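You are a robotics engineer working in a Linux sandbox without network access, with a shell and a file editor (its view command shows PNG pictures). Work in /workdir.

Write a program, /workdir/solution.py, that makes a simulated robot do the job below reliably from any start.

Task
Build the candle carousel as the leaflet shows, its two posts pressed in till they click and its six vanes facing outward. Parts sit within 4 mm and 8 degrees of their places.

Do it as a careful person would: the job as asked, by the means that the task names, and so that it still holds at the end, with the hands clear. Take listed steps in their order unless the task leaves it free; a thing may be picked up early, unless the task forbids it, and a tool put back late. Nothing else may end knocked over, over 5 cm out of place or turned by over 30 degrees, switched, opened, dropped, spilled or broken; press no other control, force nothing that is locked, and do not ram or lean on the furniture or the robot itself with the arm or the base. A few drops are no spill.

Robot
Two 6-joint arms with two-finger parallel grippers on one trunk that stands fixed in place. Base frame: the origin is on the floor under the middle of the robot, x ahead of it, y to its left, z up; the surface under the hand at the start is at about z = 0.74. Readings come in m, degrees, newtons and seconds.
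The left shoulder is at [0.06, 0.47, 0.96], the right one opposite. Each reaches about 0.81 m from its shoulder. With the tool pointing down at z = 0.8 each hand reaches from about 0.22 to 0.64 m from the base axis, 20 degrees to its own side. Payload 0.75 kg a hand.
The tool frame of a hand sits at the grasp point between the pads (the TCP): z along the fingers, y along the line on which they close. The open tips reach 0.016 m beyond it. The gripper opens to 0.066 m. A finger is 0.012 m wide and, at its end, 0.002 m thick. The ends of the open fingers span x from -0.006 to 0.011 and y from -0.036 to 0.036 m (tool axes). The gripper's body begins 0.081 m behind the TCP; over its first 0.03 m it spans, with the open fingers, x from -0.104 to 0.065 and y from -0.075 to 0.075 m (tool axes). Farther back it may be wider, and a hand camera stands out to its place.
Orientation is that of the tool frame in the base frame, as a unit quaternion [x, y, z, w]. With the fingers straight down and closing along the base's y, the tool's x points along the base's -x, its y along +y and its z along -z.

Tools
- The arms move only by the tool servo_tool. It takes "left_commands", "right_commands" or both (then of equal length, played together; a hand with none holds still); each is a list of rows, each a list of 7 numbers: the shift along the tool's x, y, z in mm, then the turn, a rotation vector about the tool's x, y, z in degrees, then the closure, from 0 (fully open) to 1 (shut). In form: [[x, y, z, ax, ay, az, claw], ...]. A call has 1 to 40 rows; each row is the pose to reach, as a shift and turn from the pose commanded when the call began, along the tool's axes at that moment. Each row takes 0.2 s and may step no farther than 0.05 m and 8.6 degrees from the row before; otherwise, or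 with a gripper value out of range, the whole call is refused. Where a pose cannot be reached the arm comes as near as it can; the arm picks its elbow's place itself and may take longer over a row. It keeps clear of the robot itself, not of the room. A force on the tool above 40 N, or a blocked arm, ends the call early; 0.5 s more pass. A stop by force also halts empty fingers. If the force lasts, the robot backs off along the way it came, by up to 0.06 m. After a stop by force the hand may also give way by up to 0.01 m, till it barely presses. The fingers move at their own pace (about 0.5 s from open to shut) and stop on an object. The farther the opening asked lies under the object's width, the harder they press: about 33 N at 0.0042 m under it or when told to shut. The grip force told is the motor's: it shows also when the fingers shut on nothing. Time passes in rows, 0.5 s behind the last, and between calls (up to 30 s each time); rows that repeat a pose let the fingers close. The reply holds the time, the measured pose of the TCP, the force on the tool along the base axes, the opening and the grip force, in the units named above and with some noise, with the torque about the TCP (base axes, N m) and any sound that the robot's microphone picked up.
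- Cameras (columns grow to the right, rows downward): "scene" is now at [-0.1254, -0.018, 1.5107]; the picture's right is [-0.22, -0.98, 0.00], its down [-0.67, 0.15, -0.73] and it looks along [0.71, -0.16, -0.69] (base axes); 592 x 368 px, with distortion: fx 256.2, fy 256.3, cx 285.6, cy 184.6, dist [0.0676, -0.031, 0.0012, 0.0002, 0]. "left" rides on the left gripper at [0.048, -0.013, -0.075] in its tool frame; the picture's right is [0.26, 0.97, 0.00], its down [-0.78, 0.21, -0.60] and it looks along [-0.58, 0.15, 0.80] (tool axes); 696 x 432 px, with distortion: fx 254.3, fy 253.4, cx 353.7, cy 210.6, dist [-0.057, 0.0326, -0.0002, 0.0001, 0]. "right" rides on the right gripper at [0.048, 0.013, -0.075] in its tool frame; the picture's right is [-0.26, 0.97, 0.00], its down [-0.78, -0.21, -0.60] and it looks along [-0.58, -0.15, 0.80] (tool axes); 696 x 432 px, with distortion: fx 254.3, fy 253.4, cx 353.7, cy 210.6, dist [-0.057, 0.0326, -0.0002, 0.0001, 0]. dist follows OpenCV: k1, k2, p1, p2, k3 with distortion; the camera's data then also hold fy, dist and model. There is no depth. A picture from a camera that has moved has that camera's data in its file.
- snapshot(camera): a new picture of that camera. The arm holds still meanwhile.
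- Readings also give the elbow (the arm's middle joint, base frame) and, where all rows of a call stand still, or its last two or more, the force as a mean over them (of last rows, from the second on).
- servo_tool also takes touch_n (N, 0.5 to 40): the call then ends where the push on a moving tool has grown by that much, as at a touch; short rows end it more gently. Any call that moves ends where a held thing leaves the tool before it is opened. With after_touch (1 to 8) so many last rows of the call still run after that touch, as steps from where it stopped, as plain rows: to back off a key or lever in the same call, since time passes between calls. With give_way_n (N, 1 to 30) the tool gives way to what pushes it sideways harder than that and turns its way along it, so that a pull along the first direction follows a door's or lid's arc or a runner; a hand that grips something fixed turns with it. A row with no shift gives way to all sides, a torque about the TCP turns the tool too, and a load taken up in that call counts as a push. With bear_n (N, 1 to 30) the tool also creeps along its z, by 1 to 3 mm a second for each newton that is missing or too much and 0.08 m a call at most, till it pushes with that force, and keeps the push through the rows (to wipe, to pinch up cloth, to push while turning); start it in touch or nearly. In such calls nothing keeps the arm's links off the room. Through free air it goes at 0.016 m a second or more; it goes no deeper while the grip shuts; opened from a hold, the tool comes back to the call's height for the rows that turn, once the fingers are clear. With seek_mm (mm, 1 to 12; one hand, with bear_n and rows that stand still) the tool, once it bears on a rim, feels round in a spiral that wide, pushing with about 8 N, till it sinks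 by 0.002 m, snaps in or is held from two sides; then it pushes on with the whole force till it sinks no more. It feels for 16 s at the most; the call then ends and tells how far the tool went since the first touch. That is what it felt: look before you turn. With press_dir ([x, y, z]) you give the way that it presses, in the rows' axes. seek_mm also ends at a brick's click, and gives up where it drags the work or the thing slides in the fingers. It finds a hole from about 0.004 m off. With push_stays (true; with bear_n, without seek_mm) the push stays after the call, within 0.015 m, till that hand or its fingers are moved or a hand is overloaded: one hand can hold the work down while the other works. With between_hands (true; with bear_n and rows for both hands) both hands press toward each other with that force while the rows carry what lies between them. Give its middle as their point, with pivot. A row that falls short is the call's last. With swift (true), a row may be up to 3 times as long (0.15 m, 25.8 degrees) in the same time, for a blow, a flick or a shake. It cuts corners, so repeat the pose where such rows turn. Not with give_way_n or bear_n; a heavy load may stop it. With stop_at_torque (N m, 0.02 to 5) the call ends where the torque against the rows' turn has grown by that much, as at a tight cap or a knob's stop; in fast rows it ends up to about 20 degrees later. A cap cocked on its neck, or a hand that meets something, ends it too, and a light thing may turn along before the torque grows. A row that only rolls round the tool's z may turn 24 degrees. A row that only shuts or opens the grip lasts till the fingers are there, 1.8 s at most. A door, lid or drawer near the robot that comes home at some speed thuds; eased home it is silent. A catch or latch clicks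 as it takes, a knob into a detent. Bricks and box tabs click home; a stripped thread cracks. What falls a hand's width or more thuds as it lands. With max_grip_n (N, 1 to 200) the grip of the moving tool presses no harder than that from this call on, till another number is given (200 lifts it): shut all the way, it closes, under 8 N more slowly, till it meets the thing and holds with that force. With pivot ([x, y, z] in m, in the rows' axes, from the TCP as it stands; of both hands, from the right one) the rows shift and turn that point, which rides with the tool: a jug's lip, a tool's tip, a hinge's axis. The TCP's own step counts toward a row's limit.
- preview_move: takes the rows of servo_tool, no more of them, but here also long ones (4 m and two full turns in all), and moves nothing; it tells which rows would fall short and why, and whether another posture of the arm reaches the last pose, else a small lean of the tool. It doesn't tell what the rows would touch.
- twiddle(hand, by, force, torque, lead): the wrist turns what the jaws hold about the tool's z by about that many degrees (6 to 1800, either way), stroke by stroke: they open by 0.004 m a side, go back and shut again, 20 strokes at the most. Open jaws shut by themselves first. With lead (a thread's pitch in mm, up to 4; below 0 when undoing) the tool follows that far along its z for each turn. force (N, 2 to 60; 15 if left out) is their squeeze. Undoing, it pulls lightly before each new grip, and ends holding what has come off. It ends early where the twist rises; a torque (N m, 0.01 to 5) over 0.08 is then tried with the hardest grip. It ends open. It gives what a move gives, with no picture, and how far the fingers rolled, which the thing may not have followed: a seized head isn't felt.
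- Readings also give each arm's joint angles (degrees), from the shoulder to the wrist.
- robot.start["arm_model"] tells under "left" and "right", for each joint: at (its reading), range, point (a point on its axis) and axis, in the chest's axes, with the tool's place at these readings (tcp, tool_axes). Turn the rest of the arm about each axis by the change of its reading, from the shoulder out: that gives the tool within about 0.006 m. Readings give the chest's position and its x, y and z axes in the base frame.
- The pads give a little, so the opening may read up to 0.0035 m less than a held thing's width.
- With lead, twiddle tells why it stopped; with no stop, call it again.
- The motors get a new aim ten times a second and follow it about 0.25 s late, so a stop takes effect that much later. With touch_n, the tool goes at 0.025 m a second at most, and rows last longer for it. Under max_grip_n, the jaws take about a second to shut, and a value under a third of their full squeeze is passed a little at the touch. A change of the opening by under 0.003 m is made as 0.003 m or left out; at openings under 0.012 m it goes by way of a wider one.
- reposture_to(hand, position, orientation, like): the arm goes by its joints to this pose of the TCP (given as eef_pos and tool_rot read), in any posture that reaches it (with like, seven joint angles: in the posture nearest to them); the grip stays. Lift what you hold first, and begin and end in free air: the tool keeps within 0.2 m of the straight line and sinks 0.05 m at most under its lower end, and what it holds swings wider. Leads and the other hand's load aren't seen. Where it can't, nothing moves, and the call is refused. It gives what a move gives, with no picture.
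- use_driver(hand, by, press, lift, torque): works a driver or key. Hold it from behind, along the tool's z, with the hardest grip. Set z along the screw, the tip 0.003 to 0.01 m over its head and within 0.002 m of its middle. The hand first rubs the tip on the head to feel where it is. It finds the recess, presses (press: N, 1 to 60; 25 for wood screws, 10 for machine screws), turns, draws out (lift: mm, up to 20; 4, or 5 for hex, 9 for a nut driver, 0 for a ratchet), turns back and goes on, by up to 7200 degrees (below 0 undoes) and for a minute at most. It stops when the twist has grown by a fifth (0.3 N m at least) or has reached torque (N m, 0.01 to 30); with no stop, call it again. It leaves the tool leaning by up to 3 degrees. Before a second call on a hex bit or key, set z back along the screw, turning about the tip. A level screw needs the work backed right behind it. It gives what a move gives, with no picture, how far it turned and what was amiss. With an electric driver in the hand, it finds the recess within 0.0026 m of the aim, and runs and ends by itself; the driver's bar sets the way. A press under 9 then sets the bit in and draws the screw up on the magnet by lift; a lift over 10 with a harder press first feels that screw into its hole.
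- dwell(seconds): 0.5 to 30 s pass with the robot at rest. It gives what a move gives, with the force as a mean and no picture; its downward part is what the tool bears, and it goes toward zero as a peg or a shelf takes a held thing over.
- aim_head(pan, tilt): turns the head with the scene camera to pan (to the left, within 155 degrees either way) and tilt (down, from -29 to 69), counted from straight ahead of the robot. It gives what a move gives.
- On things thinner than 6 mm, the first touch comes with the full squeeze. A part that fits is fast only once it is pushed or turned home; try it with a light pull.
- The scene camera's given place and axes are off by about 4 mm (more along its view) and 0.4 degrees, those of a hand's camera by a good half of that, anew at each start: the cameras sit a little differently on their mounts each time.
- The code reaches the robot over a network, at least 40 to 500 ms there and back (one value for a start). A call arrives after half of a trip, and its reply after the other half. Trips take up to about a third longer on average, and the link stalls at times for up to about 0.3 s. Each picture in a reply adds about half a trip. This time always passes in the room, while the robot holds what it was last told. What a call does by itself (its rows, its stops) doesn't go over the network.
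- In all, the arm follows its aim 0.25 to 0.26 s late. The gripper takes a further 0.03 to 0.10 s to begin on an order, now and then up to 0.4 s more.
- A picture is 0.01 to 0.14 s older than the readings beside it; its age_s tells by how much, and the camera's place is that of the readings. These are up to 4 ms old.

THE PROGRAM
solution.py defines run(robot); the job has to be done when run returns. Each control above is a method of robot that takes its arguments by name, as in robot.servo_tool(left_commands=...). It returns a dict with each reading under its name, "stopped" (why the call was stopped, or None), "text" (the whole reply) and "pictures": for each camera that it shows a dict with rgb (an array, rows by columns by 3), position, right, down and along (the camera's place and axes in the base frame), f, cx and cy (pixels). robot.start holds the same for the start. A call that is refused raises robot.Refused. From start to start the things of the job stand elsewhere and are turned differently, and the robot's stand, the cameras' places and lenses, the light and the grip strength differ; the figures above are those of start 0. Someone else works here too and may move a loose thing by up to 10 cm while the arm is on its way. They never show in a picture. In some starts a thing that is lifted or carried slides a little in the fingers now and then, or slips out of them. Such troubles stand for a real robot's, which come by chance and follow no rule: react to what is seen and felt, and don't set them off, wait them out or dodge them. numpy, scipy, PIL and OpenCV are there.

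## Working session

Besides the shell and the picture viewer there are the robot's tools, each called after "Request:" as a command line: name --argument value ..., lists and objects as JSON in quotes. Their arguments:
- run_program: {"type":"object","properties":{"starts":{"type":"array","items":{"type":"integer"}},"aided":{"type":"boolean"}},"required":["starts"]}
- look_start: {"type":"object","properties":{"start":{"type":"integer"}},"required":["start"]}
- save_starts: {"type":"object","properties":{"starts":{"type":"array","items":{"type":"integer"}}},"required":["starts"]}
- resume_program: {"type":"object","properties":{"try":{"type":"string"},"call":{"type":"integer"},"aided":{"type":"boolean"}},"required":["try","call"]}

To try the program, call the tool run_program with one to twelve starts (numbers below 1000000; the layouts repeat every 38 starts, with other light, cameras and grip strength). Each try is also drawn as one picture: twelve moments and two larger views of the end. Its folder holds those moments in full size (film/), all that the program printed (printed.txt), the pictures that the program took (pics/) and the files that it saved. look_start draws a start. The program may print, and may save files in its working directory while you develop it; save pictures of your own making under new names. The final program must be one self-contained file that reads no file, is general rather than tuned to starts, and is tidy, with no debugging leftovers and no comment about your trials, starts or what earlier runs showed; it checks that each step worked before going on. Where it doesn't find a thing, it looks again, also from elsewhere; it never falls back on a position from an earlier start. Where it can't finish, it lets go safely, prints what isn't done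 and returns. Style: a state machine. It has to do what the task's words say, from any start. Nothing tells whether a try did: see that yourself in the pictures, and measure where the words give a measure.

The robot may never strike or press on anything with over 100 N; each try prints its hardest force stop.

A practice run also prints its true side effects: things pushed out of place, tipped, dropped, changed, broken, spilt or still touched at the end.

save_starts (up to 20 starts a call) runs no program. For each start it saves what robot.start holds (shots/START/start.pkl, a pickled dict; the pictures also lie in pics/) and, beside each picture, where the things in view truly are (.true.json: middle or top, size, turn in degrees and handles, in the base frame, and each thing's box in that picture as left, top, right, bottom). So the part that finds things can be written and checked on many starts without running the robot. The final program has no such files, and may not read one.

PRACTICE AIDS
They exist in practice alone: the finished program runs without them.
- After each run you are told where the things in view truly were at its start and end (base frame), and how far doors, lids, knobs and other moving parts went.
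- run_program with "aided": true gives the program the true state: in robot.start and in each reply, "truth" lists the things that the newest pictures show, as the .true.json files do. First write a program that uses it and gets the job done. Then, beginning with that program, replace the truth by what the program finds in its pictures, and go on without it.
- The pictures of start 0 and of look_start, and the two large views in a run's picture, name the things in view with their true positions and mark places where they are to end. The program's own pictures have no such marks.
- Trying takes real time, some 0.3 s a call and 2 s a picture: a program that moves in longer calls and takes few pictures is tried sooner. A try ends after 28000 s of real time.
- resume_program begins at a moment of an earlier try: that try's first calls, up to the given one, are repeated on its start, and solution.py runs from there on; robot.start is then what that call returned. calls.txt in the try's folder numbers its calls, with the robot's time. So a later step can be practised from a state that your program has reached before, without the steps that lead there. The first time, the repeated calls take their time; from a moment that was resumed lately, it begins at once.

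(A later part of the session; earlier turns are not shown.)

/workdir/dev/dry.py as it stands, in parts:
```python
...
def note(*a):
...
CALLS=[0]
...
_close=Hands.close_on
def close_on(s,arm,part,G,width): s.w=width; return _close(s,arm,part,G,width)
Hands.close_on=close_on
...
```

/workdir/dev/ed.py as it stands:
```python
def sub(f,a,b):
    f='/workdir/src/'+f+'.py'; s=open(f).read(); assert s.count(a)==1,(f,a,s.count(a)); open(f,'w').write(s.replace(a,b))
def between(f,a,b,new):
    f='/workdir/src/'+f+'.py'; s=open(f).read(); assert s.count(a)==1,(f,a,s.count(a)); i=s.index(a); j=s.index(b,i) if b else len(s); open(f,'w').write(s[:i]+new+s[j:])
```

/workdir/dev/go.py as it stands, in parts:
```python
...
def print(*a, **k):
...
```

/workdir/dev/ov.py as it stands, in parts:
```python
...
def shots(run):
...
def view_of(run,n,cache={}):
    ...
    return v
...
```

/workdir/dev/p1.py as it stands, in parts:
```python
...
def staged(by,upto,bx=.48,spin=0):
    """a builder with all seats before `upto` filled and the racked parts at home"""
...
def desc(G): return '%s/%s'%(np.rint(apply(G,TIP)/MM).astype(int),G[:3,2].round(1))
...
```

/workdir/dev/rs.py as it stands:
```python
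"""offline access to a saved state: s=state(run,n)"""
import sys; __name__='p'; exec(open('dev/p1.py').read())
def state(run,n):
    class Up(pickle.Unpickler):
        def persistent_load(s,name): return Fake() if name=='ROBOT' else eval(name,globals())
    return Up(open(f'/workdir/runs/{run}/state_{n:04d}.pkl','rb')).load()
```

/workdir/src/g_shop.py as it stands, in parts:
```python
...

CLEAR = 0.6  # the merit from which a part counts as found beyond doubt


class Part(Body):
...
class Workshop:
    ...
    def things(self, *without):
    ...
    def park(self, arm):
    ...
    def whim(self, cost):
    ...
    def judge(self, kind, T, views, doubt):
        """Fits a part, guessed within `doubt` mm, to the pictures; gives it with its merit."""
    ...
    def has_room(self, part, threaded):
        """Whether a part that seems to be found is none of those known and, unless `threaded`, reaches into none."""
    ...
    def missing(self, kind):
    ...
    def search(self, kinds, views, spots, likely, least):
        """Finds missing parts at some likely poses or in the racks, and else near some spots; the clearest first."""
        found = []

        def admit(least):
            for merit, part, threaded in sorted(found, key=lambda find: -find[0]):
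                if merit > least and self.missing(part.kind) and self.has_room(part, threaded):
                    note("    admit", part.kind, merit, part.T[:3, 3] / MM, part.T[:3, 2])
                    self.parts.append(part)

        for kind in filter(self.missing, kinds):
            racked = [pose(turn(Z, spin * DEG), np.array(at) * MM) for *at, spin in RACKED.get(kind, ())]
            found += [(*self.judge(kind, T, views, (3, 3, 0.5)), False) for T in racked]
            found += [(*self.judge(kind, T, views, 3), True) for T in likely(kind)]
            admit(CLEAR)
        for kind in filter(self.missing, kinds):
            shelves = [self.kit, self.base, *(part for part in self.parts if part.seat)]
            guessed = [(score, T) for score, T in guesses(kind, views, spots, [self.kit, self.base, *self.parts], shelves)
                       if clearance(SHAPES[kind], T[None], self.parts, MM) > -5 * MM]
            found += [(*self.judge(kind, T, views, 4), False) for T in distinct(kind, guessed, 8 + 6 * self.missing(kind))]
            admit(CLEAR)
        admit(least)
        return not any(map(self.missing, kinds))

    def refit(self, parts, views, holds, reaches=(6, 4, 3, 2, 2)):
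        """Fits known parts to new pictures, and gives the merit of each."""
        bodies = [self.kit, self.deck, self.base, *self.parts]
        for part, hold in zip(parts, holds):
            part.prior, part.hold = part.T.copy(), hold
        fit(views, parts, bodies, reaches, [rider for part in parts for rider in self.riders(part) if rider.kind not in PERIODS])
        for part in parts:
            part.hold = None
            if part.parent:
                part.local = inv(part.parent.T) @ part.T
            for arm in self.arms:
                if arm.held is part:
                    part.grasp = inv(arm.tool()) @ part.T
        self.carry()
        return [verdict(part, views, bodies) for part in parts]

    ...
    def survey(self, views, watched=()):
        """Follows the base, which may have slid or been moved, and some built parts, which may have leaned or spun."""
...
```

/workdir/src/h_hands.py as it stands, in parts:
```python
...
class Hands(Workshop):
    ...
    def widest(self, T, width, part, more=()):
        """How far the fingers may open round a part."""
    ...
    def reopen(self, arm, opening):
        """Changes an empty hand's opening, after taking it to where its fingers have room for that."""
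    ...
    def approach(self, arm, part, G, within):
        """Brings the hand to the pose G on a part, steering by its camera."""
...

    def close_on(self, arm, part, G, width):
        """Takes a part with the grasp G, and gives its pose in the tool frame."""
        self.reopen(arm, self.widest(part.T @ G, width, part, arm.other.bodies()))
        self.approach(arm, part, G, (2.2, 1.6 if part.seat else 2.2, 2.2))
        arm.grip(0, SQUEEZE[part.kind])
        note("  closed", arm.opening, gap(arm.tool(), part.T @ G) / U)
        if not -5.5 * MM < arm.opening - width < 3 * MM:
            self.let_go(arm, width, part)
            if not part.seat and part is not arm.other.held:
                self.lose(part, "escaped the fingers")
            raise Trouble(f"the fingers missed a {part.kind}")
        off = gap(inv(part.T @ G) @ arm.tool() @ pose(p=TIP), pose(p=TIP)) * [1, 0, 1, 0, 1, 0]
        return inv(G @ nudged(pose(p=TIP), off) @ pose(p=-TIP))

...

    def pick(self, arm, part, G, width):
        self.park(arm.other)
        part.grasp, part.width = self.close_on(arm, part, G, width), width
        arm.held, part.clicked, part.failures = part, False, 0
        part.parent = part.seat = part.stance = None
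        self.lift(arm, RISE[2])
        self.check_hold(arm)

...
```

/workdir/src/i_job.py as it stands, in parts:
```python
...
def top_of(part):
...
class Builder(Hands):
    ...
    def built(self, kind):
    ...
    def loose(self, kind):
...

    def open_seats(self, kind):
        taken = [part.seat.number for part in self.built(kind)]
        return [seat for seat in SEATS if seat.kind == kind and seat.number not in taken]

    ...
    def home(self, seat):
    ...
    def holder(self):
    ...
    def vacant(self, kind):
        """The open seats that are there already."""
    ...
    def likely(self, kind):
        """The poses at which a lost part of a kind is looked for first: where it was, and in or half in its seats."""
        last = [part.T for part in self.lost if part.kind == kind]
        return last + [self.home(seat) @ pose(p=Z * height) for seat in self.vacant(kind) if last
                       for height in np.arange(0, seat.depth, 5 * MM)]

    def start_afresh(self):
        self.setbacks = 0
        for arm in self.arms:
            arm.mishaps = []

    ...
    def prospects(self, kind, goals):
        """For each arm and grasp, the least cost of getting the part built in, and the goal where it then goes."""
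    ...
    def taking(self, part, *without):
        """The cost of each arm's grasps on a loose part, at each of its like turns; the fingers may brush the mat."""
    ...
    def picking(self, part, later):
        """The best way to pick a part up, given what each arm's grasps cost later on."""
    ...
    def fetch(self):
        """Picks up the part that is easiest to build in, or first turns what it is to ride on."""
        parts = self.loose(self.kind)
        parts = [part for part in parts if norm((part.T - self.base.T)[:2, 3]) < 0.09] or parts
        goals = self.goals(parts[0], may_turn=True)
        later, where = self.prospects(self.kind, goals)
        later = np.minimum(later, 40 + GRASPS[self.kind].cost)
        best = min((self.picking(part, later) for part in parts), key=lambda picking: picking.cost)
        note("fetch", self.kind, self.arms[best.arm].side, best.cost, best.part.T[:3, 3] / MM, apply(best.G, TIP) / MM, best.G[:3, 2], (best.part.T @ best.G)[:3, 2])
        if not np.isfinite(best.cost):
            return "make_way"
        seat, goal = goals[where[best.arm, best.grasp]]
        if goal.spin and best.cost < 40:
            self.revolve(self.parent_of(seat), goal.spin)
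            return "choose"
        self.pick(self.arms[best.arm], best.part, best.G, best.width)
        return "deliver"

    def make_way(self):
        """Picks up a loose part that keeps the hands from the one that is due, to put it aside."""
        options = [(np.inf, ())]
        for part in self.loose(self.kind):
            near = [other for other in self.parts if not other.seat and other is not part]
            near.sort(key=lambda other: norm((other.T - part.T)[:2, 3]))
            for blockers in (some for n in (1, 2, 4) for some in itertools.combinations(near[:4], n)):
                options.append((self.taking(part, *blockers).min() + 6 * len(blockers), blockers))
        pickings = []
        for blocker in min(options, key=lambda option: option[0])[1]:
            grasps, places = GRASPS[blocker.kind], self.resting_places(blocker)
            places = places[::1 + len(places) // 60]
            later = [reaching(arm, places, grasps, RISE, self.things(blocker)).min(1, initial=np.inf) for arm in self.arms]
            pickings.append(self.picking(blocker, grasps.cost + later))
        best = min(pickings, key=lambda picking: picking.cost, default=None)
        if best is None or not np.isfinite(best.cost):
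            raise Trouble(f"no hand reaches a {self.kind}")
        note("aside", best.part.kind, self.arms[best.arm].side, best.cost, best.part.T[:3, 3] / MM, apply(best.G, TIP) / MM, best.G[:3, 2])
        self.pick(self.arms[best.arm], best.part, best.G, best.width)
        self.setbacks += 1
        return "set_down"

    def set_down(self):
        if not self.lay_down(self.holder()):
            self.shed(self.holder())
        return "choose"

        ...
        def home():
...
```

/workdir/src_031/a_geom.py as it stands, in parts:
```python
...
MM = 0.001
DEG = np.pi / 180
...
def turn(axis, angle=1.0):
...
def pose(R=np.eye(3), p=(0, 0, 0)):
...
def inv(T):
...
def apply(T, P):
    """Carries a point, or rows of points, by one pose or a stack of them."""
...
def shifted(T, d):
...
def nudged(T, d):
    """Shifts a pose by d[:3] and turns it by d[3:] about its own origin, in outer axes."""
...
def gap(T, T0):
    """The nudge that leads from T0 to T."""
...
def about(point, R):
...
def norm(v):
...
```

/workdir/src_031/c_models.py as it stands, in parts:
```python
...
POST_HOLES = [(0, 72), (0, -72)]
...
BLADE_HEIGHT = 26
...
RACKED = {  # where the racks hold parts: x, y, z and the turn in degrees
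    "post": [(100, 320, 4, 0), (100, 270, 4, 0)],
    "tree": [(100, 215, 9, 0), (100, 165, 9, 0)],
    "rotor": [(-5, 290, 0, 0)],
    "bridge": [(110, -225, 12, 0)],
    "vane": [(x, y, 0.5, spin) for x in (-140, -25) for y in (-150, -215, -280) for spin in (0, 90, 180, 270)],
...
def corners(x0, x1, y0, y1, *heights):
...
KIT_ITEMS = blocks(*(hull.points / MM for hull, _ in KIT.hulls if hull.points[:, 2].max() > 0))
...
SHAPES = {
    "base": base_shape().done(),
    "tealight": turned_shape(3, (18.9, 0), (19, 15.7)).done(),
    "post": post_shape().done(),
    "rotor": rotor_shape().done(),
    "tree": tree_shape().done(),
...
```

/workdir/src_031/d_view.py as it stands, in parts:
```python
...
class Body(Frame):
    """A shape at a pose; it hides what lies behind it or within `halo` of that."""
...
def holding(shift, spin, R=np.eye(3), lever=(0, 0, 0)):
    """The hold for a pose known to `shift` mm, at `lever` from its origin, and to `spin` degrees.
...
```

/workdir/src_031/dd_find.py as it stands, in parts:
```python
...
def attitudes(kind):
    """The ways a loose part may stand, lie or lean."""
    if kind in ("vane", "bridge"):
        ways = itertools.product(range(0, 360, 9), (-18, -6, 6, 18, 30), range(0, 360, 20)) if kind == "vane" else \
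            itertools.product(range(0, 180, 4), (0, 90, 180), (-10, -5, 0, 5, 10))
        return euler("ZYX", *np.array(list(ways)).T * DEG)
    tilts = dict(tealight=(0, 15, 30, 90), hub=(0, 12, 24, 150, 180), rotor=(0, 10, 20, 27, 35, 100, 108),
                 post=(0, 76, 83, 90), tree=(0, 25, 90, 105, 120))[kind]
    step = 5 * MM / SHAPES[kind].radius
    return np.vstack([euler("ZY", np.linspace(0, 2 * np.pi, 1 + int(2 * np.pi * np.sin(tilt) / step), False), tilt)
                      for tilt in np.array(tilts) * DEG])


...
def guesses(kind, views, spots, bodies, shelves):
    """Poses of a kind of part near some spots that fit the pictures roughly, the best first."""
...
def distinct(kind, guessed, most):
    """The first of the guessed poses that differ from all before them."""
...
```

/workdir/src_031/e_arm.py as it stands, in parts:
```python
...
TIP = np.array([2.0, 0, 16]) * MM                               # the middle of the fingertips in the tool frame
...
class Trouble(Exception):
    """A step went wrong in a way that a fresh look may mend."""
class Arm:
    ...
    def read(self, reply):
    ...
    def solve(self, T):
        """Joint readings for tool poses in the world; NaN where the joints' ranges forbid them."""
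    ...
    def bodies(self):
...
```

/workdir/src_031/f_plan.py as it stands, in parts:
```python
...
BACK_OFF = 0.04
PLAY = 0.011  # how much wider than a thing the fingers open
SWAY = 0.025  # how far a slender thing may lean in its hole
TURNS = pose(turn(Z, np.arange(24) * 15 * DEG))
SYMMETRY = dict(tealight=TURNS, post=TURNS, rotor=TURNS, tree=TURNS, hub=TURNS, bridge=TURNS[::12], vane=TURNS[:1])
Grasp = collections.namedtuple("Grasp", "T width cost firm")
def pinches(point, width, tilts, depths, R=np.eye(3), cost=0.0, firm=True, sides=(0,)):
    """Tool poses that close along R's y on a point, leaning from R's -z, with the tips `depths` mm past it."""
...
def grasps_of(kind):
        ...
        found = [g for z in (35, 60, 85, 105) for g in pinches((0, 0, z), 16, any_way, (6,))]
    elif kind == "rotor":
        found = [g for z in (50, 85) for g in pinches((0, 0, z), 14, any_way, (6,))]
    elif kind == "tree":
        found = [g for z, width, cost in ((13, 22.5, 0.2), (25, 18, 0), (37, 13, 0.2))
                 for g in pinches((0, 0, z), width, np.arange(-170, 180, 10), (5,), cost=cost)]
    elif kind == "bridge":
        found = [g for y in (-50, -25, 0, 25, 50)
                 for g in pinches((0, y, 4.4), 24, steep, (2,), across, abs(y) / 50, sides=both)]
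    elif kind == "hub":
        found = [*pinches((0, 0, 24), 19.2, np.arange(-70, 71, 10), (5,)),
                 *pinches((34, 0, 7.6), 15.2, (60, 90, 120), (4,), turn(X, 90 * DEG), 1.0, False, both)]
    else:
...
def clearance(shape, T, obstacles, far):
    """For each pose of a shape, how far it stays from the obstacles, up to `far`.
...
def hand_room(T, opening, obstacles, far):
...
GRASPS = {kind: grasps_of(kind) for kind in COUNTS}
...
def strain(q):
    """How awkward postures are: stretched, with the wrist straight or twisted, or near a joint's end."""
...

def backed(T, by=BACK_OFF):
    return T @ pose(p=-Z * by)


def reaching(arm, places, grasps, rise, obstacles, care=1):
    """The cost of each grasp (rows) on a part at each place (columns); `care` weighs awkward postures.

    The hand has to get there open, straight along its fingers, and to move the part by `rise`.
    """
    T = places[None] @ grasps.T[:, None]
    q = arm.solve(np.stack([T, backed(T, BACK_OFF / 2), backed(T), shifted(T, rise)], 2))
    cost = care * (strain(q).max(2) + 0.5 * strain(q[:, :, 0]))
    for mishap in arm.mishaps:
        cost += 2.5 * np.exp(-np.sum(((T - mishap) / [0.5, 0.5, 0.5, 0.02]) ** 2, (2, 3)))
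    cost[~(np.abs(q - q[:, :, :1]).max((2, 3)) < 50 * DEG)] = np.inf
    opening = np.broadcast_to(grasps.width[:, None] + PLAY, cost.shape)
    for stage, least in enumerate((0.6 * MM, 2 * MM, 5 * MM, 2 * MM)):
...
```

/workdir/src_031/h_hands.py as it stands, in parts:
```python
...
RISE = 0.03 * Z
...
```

```bash
cd /workdir; cat > dev/tie.py <<'EOF'
"""tie.py PREFIX KIND: replays the looks of insertions with the lean tied"""
exec(open('dev/ov.py').read().split("if sys.argv[0]")[0])
import re
KIND=sys.argv[2]
for d in sorted(glob.glob(f'runs/{sys.argv[1]}*')):
    run=d[5:]; SH=shots(run)[0]; kind=None; n0=0; st=None; bad=''
    for l in open(d+'/notes.txt'):
        if l.startswith('fetch'): kind=l.split()[1]
        if l.startswith('!!'): bad='FAIL'
        m=re.match(r'== (\w+) n=(\d+)',l)
        if m:
            n=int(m[2])
            if st=='build_in' and kind==KIND:
                ks=[k for k in sorted(SH) if n0<k<=n]; pairs=[(k,k+1) for k in ks if k+1 in ks]
                pairs=pairs[:-1] if not bad else pairs
                S=state(run,n0); arm=S.holder(); held=arm.held; arm.held=None
                for p in S.parts+[S.base]: p.stance=p.seat.T if p.kind in('post','rotor') else None
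                rot=S.built('rotor')[0]; print(run[9:],bad,end=' ')
                for a,b in pairs[:1]+pairs[1:][-2:]:
                    vs=[view_of(run,a),view_of(run,b)]
                    held.T=[T for k,T in vs[1].before if k==KIND][0]
                    old=[T for k,T in vs[0].after if k=='rotor'][0]
                    S.survey(vs,[rot]); S.refit([held],vs,[holding(1.5,2)])
                    print('| lean',(rot.local[:2,2]/DEG).round(1),'old',((apply(old,Z*.159)-top_of(rot))[:2]/MM).round(1),'held',((held.T[:3,3]-top_of(rot))/MM).round(1),end=' ')
                print()
            st=m[1]; n0=n; bad=''
EOF
OMP_NUM_THREADS=1 python dev/tie.py 031 hub 2>&1 | cut -c1-220 | tail -30
```

```text
102 FAIL | lean [-0.1 -0.2] old [ 6.5 -7. ] held [ 5.6 -7.8 11.6] | lean [-0.  -0.1] old [ 8.4 -3.6] held [ 9.2 -5.9 12.1] | lean [-0.  -0.1] old [ 8.7 -3.7] held [ 9.7 -4.2 13.2] 
102 FAIL | lean [-0.1 -0. ] old [ 7.6 -4.6] held [ 8.9 -4.9 14.4] | lean [-0.1 -0. ] old [10.2 -4.1] held [ 9.1 -4.3 12.1] | lean [ 0. -0.] old [ 9.1 -6.3] held [10.5 -3.3 13.6] 
102 FAIL | lean [-0.1 -0. ] old [ 8.7 -6.3] held [10.2 -6.6 15.1] | lean [-0.1 -0.1] old [ 9.9 -5.4] held [10.7 -3.7 11.7] | lean [-0.1 -0.1] old [ 9.8 -5.2] held [11.  -3.4 13.9] 
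102 FAIL | lean [-0.1 -0.2] old [10.1  2. ] held [10.  -2.8 15. ] | lean [-0.1 -0.1] old [ 4.6 -0.5] held [ 6.8 -0.4 10.9] | lean [-0.1 -0.1] old [ 4.2 -0.4] held [ 6.6 -0.8 10.8] 
102  | lean [-0.1  0. ] old [ 5.1 -6.9] held [ 3.1 -2.3 12.5] | lean [-0. -0.] old [1.2 0.2] held [-0.1 -2.1 -3.5] | lean [ 0. -0.] old [-1.4 -2.6] held [  0.9  -1.3 -18.7] 
107  | lean [0.1 0.1] old [ 0.2 -0.3] held [-5.6 -1.4 12.6] | lean [0.1 0.1] old [ 1.  -0.2] held [ 0.7 -0.6 -5. ] | lean [ 0.1 -0. ] old [ 1.2 -1.1] held [  1.2  -1.9 -19.3] 
50 FAIL | lean [0.1 0. ] old [-0.9  2.4] held [-2.9 -0.3 13.2] | lean [0. 0.] old [ -6.6 -14.4] held [ -5.9 -14.5  10.9] | lean [ 0.1 -0. ] old [ -7.  -14.2] held [ -4.  -14.3  11.6] 
50 FAIL | lean [-0. -0.] old [ -3.8 -13. ] held [ -6.2 -14.5  11.8] | lean [0. 0.] old [ -3.7 -13.5] held [ -1.2 -13.2  13.1] | lean [-0. -0.] old [ -3.7 -12.5] held [ -3.9 -18.4  11.6] 
50  | lean [0.2 0.2] old [-1.   0.8] held [ -4.1 -11.8  11.5] | lean [-0.   0.1] old [-0.4  3.5] held [-0.5  2.  -5.8] | lean [0.  0.1] old [-0.2  2.6] held [  0.    0.6 -19. ] 
67  | lean [0. 0.] old [0.6 1.7] held [  3.8 -12.4  14.5] | lean [ 0.1 -0. ] old [-0.4  0.7] held [-0.4  1.8 -1.3] | lean [0. 0.] old [-0.1  1.6] held [ -1.4   0.8 -18.8] 
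76  | lean [ 0.1 -0. ] old [1.8 0. ] held [ 1.5 -2.6 15.6] | lean [ 0.1 -0. ] old [2.4 0. ] held [ 0.8 -0.1 -1.6] | lean [ 0.1 -0. ] old [2.5 0.5] held [  0.6   0.4 -19.1] 
78  | lean [-0.  0.] old [ 0.5 -0.5] held [ 0.3 -1.4 12.9] | lean [0.1 0.1] old [ 1.1 -0.2] held [ 0.3 -0.3 -2.9] | lean [0. 0.] old [ 1.9 -1.3] held [  1.   -0.4 -19.1] 
81  | lean [0.1 0. ] old [ 3.2 10.7] held [ 5.8 10.1 17.3] | lean [0.1 0.1] old [0.9 2.3] held [ -1.3   1.7 -17.8] | lean [0.1 0.1] old [1.3 0.1] held [  1.6  -1.2 -18.2] 
93 FAIL | lean [-0.1 -0. ] old [-2.3  3.4] held [-0.2  4.4 14.5] | lean [-0.1 -0. ] old [-10.9   1.8] held [-6.4  1.7 10.8] | lean [-0.1  0. ] old [-11.4   2.6] held [-6.6  3.2 11.9] 
93 FAIL | lean [ 0.1 -0. ] old [-1.5 -1.6] held [-11.1   3.9  11.8] | lean [-0.  0.] old [ 1.4 -2.8] held [ 4.3 -1.9 13.8] | lean [ 0.  -0.1] old [ 2.1 -2.7] held [ 4. -3. 13.] 
93 FAIL | lean [0. 0.] old [-0.2  1.4] held [ 1.2 -5.4 16.9] | lean [-0.  0.] old [-1.1  6.2] held [ 0.5  4.5 13.9] | lean [-0.  0.] old [-1.3  6.3] held [ 2.1  4.9 13.8] 
93 FAIL | lean [0.2 0. ] old [0.2 5.2] held [-1.9  5.9 14.2] | lean [-0. -0.] old [-0.5  7. ] held [ 2.   7.4 12.5] | lean [ 0.1 -0. ] old [-0.1  6.9] held [ 0.8  7.2 11.9] 
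93  | lean [-0. -0.] old [ 0.3 -0.4] held [-0.1  6.4 12.6] | lean [0. 0.] old [ 1.6 -0.9] held [ 1.4  0.3 -3.6] | lean [ 0. -0.] old [ 0.7 -2. ] held [  1.2  -0.8 -19. ] 
95  | lean [ 0. -0.] old [0.7 0.2] held [-1.3  2.1 12.2] | lean [-0.  0.] old [0.9 0.8] held [ 1.6 -0.6 -3.3] | lean [ 0.1 -0. ] old [ 1.6 -0.2] held [  0.8  -0.  -19.5] 
```

```bash
cd /workdir; cat > dev/tie2.py <<'EOF'
"""tie2.py PREFIX: replays the last looks of the bridge's insertions with the posts tied"""
exec(open('dev/ov.py').read().split("if sys.argv[0]")[0])
import re
KIND='bridge'
for d in sorted(glob.glob(f'runs/{sys.argv[1]}*')):
    run=d[5:]; SH=shots(run)[0]; kind=None; n0=0; st=None; bad=''
    for l in open(d+'/notes.txt'):
        if l.startswith('fetch'): kind=l.split()[1]
        if l.startswith('!!'): bad='FAIL'
        m=re.match(r'== (\w+) n=(\d+)',l)
        if m:
            n=int(m[2])
            if st=='build_in' and kind==KIND:
                ks=[k for k in sorted(SH) if n0<k<=n]; pairs=[(k,k+1) for k in ks if k+1 in ks]
                S=state(run,n0); arm=S.holder(); held=arm.held; arm.held=None
                for p in S.parts+[S.base]: p.stance=p.seat.T if p.kind in('post',) else None
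                posts=S.built('post'); out=[]
                for a,b in pairs[-3:]:
                    vs=[view_of(run,a),view_of(run,b)]
                    held.T=[T for k,T in vs[1].before if k==KIND][0]
                    if held.T[2,3]>.15: continue
                    old=[T for k,T in vs[0].after if k=='post']
                    S.survey(vs,posts); S.survey(vs,posts); S.refit([held],vs,[holding(1.5,2)])
                    H=apply(held.T,np.c_[POST_HOLES,(0,0)]*MM); f=lambda v:' '.join('%.1f'%x for x in v/MM)
                    out.append(' / '.join(f(H[np.argmin(norm(H-top_of(p)))]-top_of(p))+' (%.1f)'%(min(norm(apply(T,Z*.1285)-top_of(p)) for T in old)/MM) for p in posts))
                if out: print(run[9:],bad,' | '.join(out))
            st=m[1]; n0=n; bad=''
EOF
OMP_NUM_THREADS=1 python dev/tie2.py 031 2>&1 | cut -c1-220 | tail -30
```

```text
102  -0.3 -0.2 -5.9 (1.9) / 0.5 -0.4 -10.8 (0.4) | -0.4 -0.2 -10.8 (1.6) / 0.4 -0.3 -11.1 (0.3) | -0.4 -0.4 -11.0 (0.8) / 0.3 -0.4 -11.1 (0.5)
107  0.4 0.0 -4.5 (0.2) / -0.5 0.0 -10.6 (0.3) | 0.8 0.3 -11.1 (0.2) / -0.1 0.3 -11.0 (0.5) | 0.5 0.2 -11.5 (1.5) / -0.1 0.2 -11.2 (0.2)
50 FAIL 0.6 -0.7 9.5 (1.2) / 0.5 -0.5 19.5 (0.4) | -2.9 -1.9 -2.4 (3.7) / -1.7 -1.7 5.2 (0.4)
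50  -0.3 -0.4 -10.2 (0.7) / 1.0 -0.1 -0.6 (0.7) | -1.3 1.1 -12.1 (0.8) / 0.1 1.6 -5.4 (0.7) | -0.7 0.2 -10.7 (0.7) / 0.5 0.4 -10.3 (0.4)
67 FAIL 3.7 0.7 6.7 (0.3) / 0.6 1.1 -4.4 (0.9) | 5.2 0.4 2.6 (0.3) / 0.5 0.7 -9.2 (0.6) | -0.8 0.2 3.6 (3.0) / 0.6 0.4 -5.8 (0.8)
67 FAIL -1.5 -0.5 10.0 (2.8) / -1.6 -0.3 13.9 (1.4) | 2.4 -0.8 8.3 (1.3) / -0.4 -0.6 17.5 (1.5) | -3.2 -0.1 1.3 (4.1) / -2.6 -0.1 6.3 (1.1)
67 FAIL 3.4 -0.7 3.5 (4.2) / -0.0 -0.3 -7.1 (2.5) | 4.7 -1.1 7.0 (4.2) / 0.2 -0.8 -3.4 (1.0) | 4.3 -0.9 4.8 (4.5) / 0.0 -0.8 -3.2 (0.9)
67 FAIL -0.1 -6.0 19.7 (1.7) / 0.8 -5.7 10.7 (5.1) | 2.4 -8.1 17.4 (1.6) / 3.3 -7.8 8.9 (4.7) | 1.2 -7.5 16.4 (1.8) / 0.1 -7.2 7.3 (4.6)
67  -0.3 1.1 -9.9 (0.6) / 0.7 1.3 -6.5 (3.4) | -0.6 0.7 -10.3 (0.5) / 0.9 0.7 -10.6 (4.5) | -0.5 0.4 -10.8 (0.4) / -0.1 0.2 -10.9 (1.0)
76  0.5 -0.4 -6.5 (0.7) / 1.3 -0.1 4.2 (0.2) | -0.1 -1.0 -14.5 (0.4) / 0.8 -0.9 -7.3 (0.2) | -0.0 -0.2 -11.1 (0.3) / 0.7 -0.3 -11.5 (1.4)
78  -0.1 0.1 -10.5 (0.2) / -0.7 0.1 -3.6 (0.4) | 0.2 -0.2 -11.1 (0.3) / -0.8 -0.2 -8.9 (0.4) | 0.3 -0.3 -11.1 (0.3) / -0.4 -0.0 -10.6 (0.4)
81  0.7 -0.5 -8.5 (1.5) / 0.4 -0.7 -10.9 (1.1) | 0.6 -0.2 -11.2 (0.5) / 0.2 -0.7 -10.8 (1.2) | 0.4 -0.2 -10.7 (0.6) / 0.2 -0.7 -11.0 (1.2)
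93  -0.5 -0.0 -11.2 (1.2) / 0.5 -0.2 -7.7 (2.0) | -0.1 -0.0 -11.7 (1.2) / 0.8 -0.1 -10.7 (1.0) | -0.5 -0.1 -11.2 (0.5) / 0.6 -0.2 -11.3 (0.5)
95 FAIL 0.4 0.7 17.0 (1.0) / 0.1 0.9 8.5 (1.4) | 0.1 0.1 6.8 (1.0) / -0.2 0.3 -3.7 (0.9) | -1.7 0.4 7.3 (1.0) / 0.1 0.5 -1.2 (1.0)
95 FAIL 0.4 -1.0 -11.3 (0.1) / 4.8 -0.8 1.0 (3.7) | -0.7 -1.7 -10.9 (0.1) / 3.2 -1.5 1.8 (3.6) | -0.2 -1.0 -10.0 (0.1) / 4.1 -0.8 1.2 (3.6)
95  -0.8 -0.2 -4.8 (1.3) / -0.9 0.2 -10.9 (1.2) | -0.5 -0.2 -10.2 (0.4) / -0.8 -0.2 -11.3 (1.3) | -0.4 -0.1 -10.8 (0.3) / -0.7 -0.1 -11.2 (1.3)
```

```bash
cd /workdir; cat > /tmp/e4.py <<'EOF'
exec(open('/workdir/dev/ed.py').read())
sub('f_plan','''def backed(T, by=BACK_OFF):
    return T @ pose(p=-Z * by)
''','''def backed(T, by=BACK_OFF):
    return T @ pose(p=-Z * by)


def slanted(arm, part, chance, count=30000):
    """Random grasps within an arm's reach that stand askew on a part, and the square grasps that they stem from."""
    grasps, spins = GRASPS[part.kind], SYMMETRY[part.kind]
    i, skew = chance.integers(len(grasps.T), size=count), chance.uniform(-1, 1, (count, 6))
    square, play = chance.choice(spins, count) @ grasps.T[i], chance.uniform(0.65, 1.7, count) * PLAY
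    T = square @ nudged(pose(p=TIP), skew * SKEW) @ pose(p=-TIP)
    on = np.flatnonzero(strain(arm.solve(part.T @ T)) < 12)
    for by in (0, 5 * MM, 10 * MM):
        on = on[hand_room(backed(T[on], by), (grasps.width[i] + play)[on], [Body(part.shape, np.eye(4))], 2 * MM) > 1.2 * MM]
    cost = 2 * np.sum(skew ** 2, 1) + 4 * np.maximum(1 - play / PLAY, 0)
    return Grasp(T[on], (grasps.width[i] + play - PLAY)[on], cost[on], None), square[on], i[on]
''')
sub('f_plan','''TURNS = pose''','''SKEW = np.array([2 * MM, 0, 1.5 * MM, 25 * DEG, 10 * DEG, 30 * DEG])  # how far a hand may stand askew on a part
TURNS = pose''')
EOF
python /tmp/e4.py; cat > dev/cov.py <<'EOF'
"""cov.py KIND N: how often a part dropped at random can be taken squarely, or askew"""
exec(open('dev/rs.py').read())
def askew(s,part):
    best=(np.inf,)
    for a,arm in enumerate(s.arms):
        ways,square,i=slanted(arm,part,s.chance)
        if not len(i): continue
        c=reaching(arm,shifted(part.T,1.5*MM*Z)[None],ways,RISE,s.things(part))[:,0]+ways.cost; n=np.argmin(c)
        if c[n]<best[0]: best=(c[n],a,len(i),np.isfinite(c).sum(),(gap(inv(square[n])@ways.T[n]@pose(p=TIP),pose(p=TIP))/U).round(0),desc(square[n]),round((ways.width[n]+PLAY-GRASPS[part.kind].width[i[n]])/MM))
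    return best
if sys.argv[1]=='saved':
    for run,n,kind in (('031_start93',1554,'vane'),('031_start107',1073,'vane'),('031_start50',1386,'vane'),('031_start47',768,'tree')):
        s=state(run,n)
        for p in s.loose(kind):
            for F in ([np.eye(4),pose(p=Z*.026)@pose(turn(X,np.pi))@pose(p=-Z*.026)] if '107' in run else [np.eye(4)]):
                p.T=p.T@F; t=time.time(); print(run,(p.T[:3,3]/MM).round(),'%.1f'%s.taking(p).min(),askew(s,p),'%.1fs'%(time.time()-t))
else:
    kind,N=sys.argv[1],int(sys.argv[2]); rng=np.random.default_rng(1); res=collections.Counter()
    upto=dict(tealight=0,post=4,rotor=6,tree=7,bridge=9,hub=10,vane=13)[kind]
    R=attitudes(kind); shape=SHAPES[kind]; h=R[:,2]@shape.middle-(shape.corners@R[:,2].T).min(0)
    R=R[h<h.min()+2.5*MM] if kind!='rotor' else R[(R[:,2,2]>.85)&(R[:,2,2]<.93)]
    for _ in range(N):
        s=staged(rng.choice([-.158,-.108,-.058,-.058,-.008,.042,.042]),upto); s.parts=[p for p in s.parts if p.seat or p.kind!=kind]
        while True:
            r=rng.choice(R); xy=rng.uniform([-.2,-.35],[.17,.35]); 
            T=pose(r,np.r_[xy,0]-r@shape.middle*[1,1,0]-Z*(shape.corners@r[2]).min())
            if clearance(shape,T[None],[Body(KIT_ITEMS,np.eye(4)),*s.parts],.01)[0]>0: break
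        p=Part(kind,T); s.parts.append(p); c=s.taking(p).min()
        if np.isfinite(c): res['square']+=1; continue
        b=askew(s,p); res['askew' if np.isfinite(b[0]) else 'none']+=1
        if not np.isfinite(b[0]): print('none',(xy/MM).round(),'by %.3f'%-s.deck.T[1,3],r[:,2].round(1),r[:,0].round(1),flush=True)
    print(kind,dict(res))
EOF
OMP_NUM_THREADS=1 python dev/cov.py saved 2>&1 | cut -c1-220 | tail -30
```

```text
031_start93 [-159. -344.    4.] inf (np.float64(1.1677775234337673), 1, 7299, np.int64(338), array([-0.,  0.,  0.,  5.,  3.,  8.]), '[48  2 27]/[-0.6  0.7  0.4]', 12) 4.0s
031_start107 [-166.  -58.    7.] inf (np.float64(1.846964265583068), 1, 4585, np.int64(55), array([ -0.,   0.,  -1.,  13.,   4., -11.]), '[50 -3 25]/[ 0.  -0.9 -0.5]', 15) 4.3s
031_start107 [-133.  -17.    7.] inf (np.float64(1.3860202201593979), 1, 4096, np.int64(124), array([-1., -0.,  0., 10., -0.,  3.]), '[50  3 27]/[0.  0.9 0.5]', 18) 4.6s
031_start50 [ -36. -115.    4.] inf (np.float64(1.817459123371005), 1, 3288, np.int64(63), array([-0.,  0., -0.,  9., -1., 12.]), '[48  2 27]/[-0.6  0.7  0.4]', 11) 3.3s
031_start47 [153. 267.  11.] inf (np.float64(5.5708416209133915), 0, 1577, np.int64(3), array([-1., -0., -0., -7.,  9., 29.]), '[ 4  2 11]/[ 0.8  0.4 -0.5]', 13) 1.3s
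```

```bash
cd /workdir; export OMP_NUM_THREADS=1; (for k in vane tealight hub; do python dev/cov.py $k 80; done > /tmp/c1.txt 2>&1 &) ; for k in tree post bridge rotor; do python dev/cov.py $k 80; done > /tmp/c2.txt 2>&1; sleep 20; cat /tmp/c1.txt /tmp/c2.txt | cut -c1-120 | head -90
```

```text
none [124. -20.] by -0.008 [ 0.2 -0.2  1. ] [ 0.6 -0.8 -0.3]
vane {'square': 76, 'none': 1, 'askew': 3}
none [140. 229.] by 0.042 [0. 0. 1.] [1. 0. 0.]
tealight {'square': 78, 'none': 1, 'askew': 1}
none [ 31. 194.] by -0.058 [ 0.  0. -1.] [-1.  0. -0.]
none [-120.   98.] by 0.042 [ 0.  0. -1.] [-1.  0. -0.]
none [  71. -219.] by 0.042 [ 0.5  0.2 -0.9] [-0.8 -0.4 -0.5]
none [-94. 174.] by -0.008 [ 0.  0. -1.] [-1.  0. -0.]
none [ 48. 135.] by -0.008 [ 0.2 -0.5 -0.9] [-0.3  0.8 -0.5]
none [  63. -198.] by -0.158 [ 0.  0. -1.] [-1.  0. -0.]
none [-182.  127.] by -0.108 [ 0.  0. -1.] [-1.  0. -0.]
none [ -44. -332.] by 0.042 [ 0.  0. -1.] [-1.  0. -0.]
none [  77. -291.] by -0.008 [ 0.5  0.2 -0.9] [-0.8 -0.4 -0.5]
none [121.  92.] by -0.108 [-0.8  0.5 -0.3] [ 0.2 -0.1 -1. ]
tree {'square': 75, 'askew': 4, 'none': 1}
none [114.  74.] by -0.058 [-0.1  1.   0. ] [-0.  0. -1.]
none [ 69. 258.] by -0.058 [ 0.1 -1.   0. ] [ 0. -0. -1.]
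none [128. 235.] by 0.042 [-0.1 -1.   0. ] [-0. -0. -1.]
post {'square': 75, 'askew': 2, 'none': 3}
none [-145.  224.] by 0.042 [ 0.  0. -1.] [-0. -1. -0.]
none [131. -54.] by -0.108 [ 0.  0. -1.] [-1.  -0.1 -0. ]
none [-191.  121.] by -0.058 [-0.  0. -1.] [ 0.2 -1.  -0. ]
none [-122.  232.] by -0.008 [-0.  0. -1.] [ 0.7 -0.7 -0. ]
none [-134.  -73.] by -0.058 [ 0.  0. -1.] [-0.4 -0.9 -0. ]
none [-105.  184.] by -0.058 [ 0.  0. -1.] [-0.8 -0.6 -0. ]
none [ -95. -130.] by -0.108 [ 0.  0. -1.] [-1.  -0.1 -0. ]
none [-145.  325.] by -0.108 [-0.  0. -1.] [ 0.8 -0.6 -0. ]
none [ 152. -242.] by -0.108 [-0.  0. -1.] [ 0.2 -1.  -0. ]
none [-102. -148.] by -0.058 [ 0.  0. -1.] [-1.  -0.1 -0. ]
none [ 106. -307.] by -0.058 [-0.  0. -1.] [ 0.4 -0.9 -0. ]
none [-170.  299.] by -0.158 [ 0.  0. -1.] [-0.2 -1.  -0. ]
none [-176. -234.] by -0.058 [-0.  0. -1.] [ 1.  -0.1 -0. ]
none [ 110. -311.] by 0.042 [-0.  0. -1.] [ 0.2 -1.  -0. ]
none [-149.  339.] by -0.058 [ 0.  0. -1.] [-1.  -0.1 -0. ]
none [-153.  214.] by -0.158 [ 0.  0. -1.] [-0.7 -0.7 -0. ]
none [-89. 220.] by -0.008 [-0.  0. -1.] [ 1.  -0.3 -0. ]
none [-186. -286.] by -0.008 [-0.  0. -1.] [ 1.  -0.1 -0. ]
none [  89. -336.] by 0.042 [ 0.  0. -1.] [-0.7 -0.7 -0. ]
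none [  77. -291.] by -0.008 [ 0.  0. -1.] [-0.3 -1.  -0. ]
none [  70. -259.] by 0.042 [-0.  0. -1.] [ 0.5 -0.9 -0. ]
none [-99. 341.] by -0.058 [ 0.  0. -1.] [-0.8 -0.6 -0. ]
none [-169.  105.] by 0.042 [ 0.  0. -1.] [-1.  -0.3 -0. ]
none [-164.    9.] by -0.158 [-0.  0. -1.] [ 0.8 -0.6 -0. ]
none [-113.  245.] by -0.158 [ 0.  0. -1.] [-1.  -0.3 -0. ]
none [-91. 320.] by 0.042 [-0.  0. -1.] [ 0.8 -0.6 -0. ]
none [-73. 345.] by -0.058 [-0.  0. -1.] [ 0.9 -0.5 -0. ]
none [-173.   85.] by -0.008 [ 0.  0. -1.] [-0.9 -0.3 -0. ]
none [-99. 115.] by 0.042 [-0.  0. -1.] [ 1.  -0.1 -0. ]
none [-183.  225.] by -0.108 [-0.  0. -1.] [ 1.  -0.3 -0. ]
none [ 93. -79.] by 0.042 [-0.  0. -1.] [ 1.  -0.3 -0. ]
none [-177.  236.] by 0.042 [ 0.  0. -1.] [-0.6 -0.8 -0. ]
none [ 110. -343.] by -0.008 [-0.  0. -1.] [ 0.8 -0.6 -0. ]
bridge {'square': 46, 'none': 33, 'askew': 1}
rotor {'square': 80}
```

```bash
cd /workdir; cat /tmp/c1.txt | tail -3; cat > /tmp/e5.py <<'EOF'
exec(open('/workdir/dev/ed.py').read())
sub('h_hands','''    def close_on(self, arm, part, G, width):
        """Takes a part with the grasp G, and gives its pose in the tool frame."""
        self.reopen(arm, self.widest(part.T @ G, width, part, arm.other.bodies()))
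        self.approach(arm, part, G, (2.2, 1.6 if part.seat else 2.2, 2.2))
''','''    def close_on(self, arm, part, G, width, slant=None):
        """Takes a part with the grasp G, and gives its pose in the tool frame.

        With `slant` the hand comes at that pose and width instead, and the closing fingers set the part straight.
        """
        aim, span = slant or (G, width)
        self.reopen(arm, self.widest(part.T @ aim, span, part, arm.other.bodies()))
        self.approach(arm, part, aim, (2.2, 1.6 if part.seat else 2.2, 2.2))
''')
sub('h_hands','''    def pick(self, arm, part, G, width):
        self.park(arm.other)
        part.grasp, part.width = self.close_on(arm, part, G, width), width
''','''    def pick(self, arm, part, G, width, slant=None):
        self.park(arm.other)
        part.grasp, part.width = self.close_on(arm, part, G, width, slant), width
''')
sub('i_job','''        parts = self.loose(self.kind)
        parts = [part for part in parts if norm((part.T - self.base.T)[:2, 3]) < 0.09] or parts
        goals = self.goals(parts[0], may_turn=True)
        later, where = self.prospects(self.kind, goals)
        later = np.minimum(later, 40 + GRASPS[self.kind].cost)
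        best = min((self.picking(part, later) for part in parts), key=lambda picking: picking.cost)
''','''        parts = self.due()
        goals = self.goals(parts[0], may_turn=True)
        later, where = self.prospects(self.kind, goals)
        later = np.minimum(later, 40 + GRASPS[self.kind].cost)
        best = min((self.picking(part, later) for part in parts),
                   key=lambda picking: picking.cost + 100 * min(self.distance_to(picking.part), 0.16))
''')
sub('i_job','''    def open_seats(self, kind):''','''    def distance_to(self, part):
        """How far a part lies from the base's middle; the nearer it is, the more what is built will hem it in."""
        return norm((apply(part.T, part.shape.middle) - self.base.T[:3, 3])[:2])

    def due(self):
        """The loose parts of the step at hand; those that lie on the base come first."""
        parts = self.loose(self.kind)
        return [part for part in parts if self.distance_to(part) < 0.09] or parts

    def open_seats(self, kind):''')
sub('i_job','''        for part in self.loose(self.kind):
            near = [other''','''        for part in self.due():
            near = [other''')
sub('i_job','''        if best is None or not np.isfinite(best.cost):
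            raise Trouble(f"no hand reaches a {self.kind}")
''','''        if best is None or not np.isfinite(best.cost) or self.setbacks % 4 == 3:
            return "prise"
''')
sub('i_job','''    def set_down(self):''','''    def prise(self):
        """Picks up a part that no hand reaches squarely, with a hand that stands askew on it."""
        parts, grasps, options = self.due(), GRASPS[self.kind], []
        later = np.minimum(self.prospects(self.kind, self.goals(parts[0], may_turn=True))[0], 15 + grasps.cost)
        for part, (arm, costs) in itertools.product(parts, zip(self.arms, later)):
            ways, square, i = slanted(arm, part, self.chance)
            if len(i):
                cost = reaching(arm, shifted(part.T, 1.5 * MM * Z)[None], ways, RISE, self.things(part))[:, 0]
                cost = self.whim(cost + ways.cost + 0.3 * costs[i])
                n = np.argmin(cost)
                options.append((cost[n], arm, part, square[n], grasps.width[i[n]], (ways.T[n], ways.width[n])))
        cost, *how = min(options, key=lambda option: option[0], default=[np.inf])
        if not np.isfinite(cost):
            raise Trouble(f"no hand reaches a {self.kind}")
        note("fetch", self.kind, how[0].side, cost, how[1].T[:3, 3] / MM, apply(how[2], TIP) / MM, how[2][:3, 2], (how[1].T @ how[2])[:3, 2], "ASKEW", gap(inv(how[2]) @ how[4][0], np.eye(4))[3:] / DEG)
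        self.pick(*how)
        return "deliver"

    def set_down(self):''')
# bridge: same from both faces; may lie on its side
sub('dd_find','''(0, 90, 180), (-10, -5, 0, 5, 10))''','''(-30, -15, 0, 15, 30, 90), (-10, -5, 0, 5, 10))''')
sub('f_plan','''                 for g in pinches((0, y, 4.4), 24, steep, (2,), across, abs(y) / 50, sides=both)]
''','''                 for g in pinches((0, y, 4.4), 24, steep, (2,), across, abs(y) / 50, sides=both)]
        found += [g for y in (-30, 30)
                  for g in pinches((5, y, 4.4), 8.8, slight[1::2], (4,), across @ turn(X, 90 * DEG), 1.0, False, both)]
''')
# vane flip, likely
between('g_shop','''        found = []

        def admit''','''    def refit''','''        found = []

        def weigh(kind, poses, doubt, threaded):
            for T in poses:
                merit, part = self.judge(kind, T, views, doubt)
                found.append((merit, part, threaded))
                if kind == "vane" and merit > 0.45:
                    found.append((*self.judge(kind, part.T @ OVERTURNED, views, 2), False))

        def admit(least):
            for merit, part, threaded in sorted(found, key=lambda find: -find[0]):
                if merit > least and self.missing(part.kind) and self.has_room(part, threaded):
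                    note("    admit", part.kind, merit, part.T[:3, 3] / MM, part.T[:3, 2])
                    self.parts.append(part)

        for kind in filter(self.missing, kinds):
            racked = [pose(turn(Z, spin * DEG), np.array(at) * MM) for *at, spin in RACKED.get(kind, ())]
            found += [(*self.judge(kind, T, views, (3, 3, 0.5)), False) for T in racked]
            weigh(kind, likely(kind), 3, True)
            admit(CLEAR)
        for kind in filter(self.missing, kinds):
            shelves = [self.kit, self.base, *(part for part in self.parts if part.seat)]
            guessed = [(score, T) for score, T in guesses(kind, views, spots, [self.kit, self.base, *self.parts], shelves)
                       if clearance(SHAPES[kind], T[None], self.parts, MM) > -5 * MM]
            weigh(kind, distinct(kind, guessed, 8 + 6 * self.missing(kind)), 4, False)
            admit(CLEAR)
        admit(least)
        return not any(map(self.missing, kinds))

''')
sub('g_shop','''found beyond doubt
''','''found beyond doubt
OVERTURNED = about(Z * BLADE_HEIGHT * MM, turn(X, np.pi))  # leaves a vane's blade in place, with the peg on its other side
''')
between('i_job','''        last = [part.T for part in self.lost if part.kind == kind]''','''    def start_afresh''','''        last = [part.T for part in self.lost if part.kind == kind]
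        near = [self.home(seat) for seat in self.vacant(kind) if any(norm((T - self.home(seat))[:3, 3]) < 0.08 for T in last)]
        return last + [T @ pose(p=Z * height) for T in near for height in np.arange(3) * 5 * MM]

''')
EOF
python /tmp/e5.py; grep -n "likely" src/*.py | cut -c1-160
```

```text
none [ -44. -332.] by 0.042 [ 0.  0. -1.] [-1.  0. -0.]
none [  77. -291.] by -0.008 [ 0.5  0.2 -0.9] [-0.8 -0.4 -0.5]
hub {'square': 50, 'askew': 21, 'none': 9}
src/g_shop.py:208:    def search(self, kinds, views, spots, likely, least):
src/g_shop.py:209:        """Finds missing parts at some likely poses or in the racks, and else near some spots; the clearest first."""
src/g_shop.py:228:            weigh(kind, likely(kind), 3, True)
src/i_job.py:129:    def likely(self, kind):
src/i_job.py:241:            if self.search(kinds, views, spots, self.likely, least):
src/i_job.py:261:            if self.search([lost.kind], views, spots, self.likely, least):
```

```bash
cd /workdir; export OMP_NUM_THREADS=1; cat > /tmp/e6.py <<'EOF'
exec(open('/workdir/dev/ed.py').read())
between('i_job','''        last = [part.T for part in self.lost if part.kind == kind]''','''    def start_afresh''','''        last = [part.T for part in self.lost if part.kind == kind]
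        near = [seat for seat in self.vacant(kind) if any(norm((T - self.home(seat))[:3, 3]) < 0.08 for T in last)]
        return last + [self.home(seat) @ pose(p=Z * height) for seat in near for height in np.arange(0, seat.depth, 5 * MM)]

''')
EOF
python /tmp/e6.py; sed -i 's/def close_on(s,arm,part,G,width): s.w=width; return _close(s,arm,part,G,width)/def close_on(s,arm,part,G,width,*a): s.w=width; return _close(s,arm,part,G,width,*a)/' dev/dry.py
cat > dev/dry2.py <<'EOF'
"""dry2.py RUN N: goes on dry from a saved state as it is"""
exec(open('dev/dry.py').read().split("if sys.argv[0]")[0])
S=state(sys.argv[1],int(sys.argv[2])); t=time.time()
for p in S.parts+[S.base]: p.stance=None
S.setbacks=0; S.state='choose'; S.run(); print('calls',CALLS,'cpu %.0f'%(time.time()-t))
EOF
(python dev/dry2.py 031_start47 768 > /tmp/d1.txt 2>&1 &); python dev/dry2.py 031_start50 1386 2>&1 | cut -c1-200 | head -20;  python dev/dry2.py 031_start93 1554 2>&1 | cut -c1-200 | head; python dev/dry2.py 031_start107 1073 2>&1 | cut -c1-200 | head; sleep 45; cat /tmp/d1.txt | cut -c1-200 | head -30
```

```text
vane l inf [ 4  0 25] [-0.3 -0.9 -0. ] 
vane r 4.2 [48  2 27] [ 0.3  0.7 -0.7] dinf/4.9 d0.3/inf rev -9*1 l push 2.5 align: the fingers missed a hub
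rev 23*1 l hub 1.2 align: the fingers missed a hub
rev 23*1 r hub 1.4 align: the fingers missed a hub
rev 23*1 l hub 1.5 align: the fingers missed a hub
rev 23*1 l hub 4.9 align: the fingers missed a hub
rev 23*1 l hub 6.2 align: the fingers missed a hub
rev 23*1 l hub 7.1 calls [186] cpu 32

vane l inf [ 4  0 25] [ 0.8 -0.5 -0. ] 
vane r 2.9 [48  2 27] [-0.6  0.4 -0.7] dinf/5.9 d0.9/inf align: the fingers missed a hub
rev 27*1 r hub 0.8 align: the fingers missed a hub
rev 27*1 r hub 4.5 align: the fingers missed a hub
rev 27*1 r hub 9.2 align: the fingers missed a hub
rev 27*1 l hub 9.6 align: the fingers missed a hub
rev 27*1 r hub 11.2 align: the fingers missed a hub
rev 27*1 r hub 13.1 calls [164] cpu 35

vane l inf [ 4  0 25] [-1.  -0.   0.1] prise: the right arm finds no way

vane r 4.5 [50 -3 25] [-0.4 -0.3 -0.9] 
vane l inf [ 4  0 25] [-1.  -0.   0.1] 
vane r 4.3 [ 0 -3  8] [-0.   0.2 -1. ] dinf/5.1 d1.3/inf rev 29*1 r push 5.3 align: the fingers missed a hub
rev 18*1 r hub 0.8 align: the fingers missed a hub
rev 18*1 l hub 1.3 align: the fingers missed a hub
rev 18*1 l hub 1.6 align: the fingers missed a hub
rev 18*1 r hub 2.8 align: the fingers missed a hub

tree l inf [ 1  0 18] [-0.6 -0.8 -0.2] 
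tree l 8.5 [ 4  4 13] [ 0.6 -0.5 -0.7] dinf/8.5 deliver: no hand can turn the rotor
d5.2/11.9 deliver: no hand can turn the rotor
d5.7/12.2 deliver: no hand can turn the rotor
d5.3/12.7 calls [26] cpu 25
```

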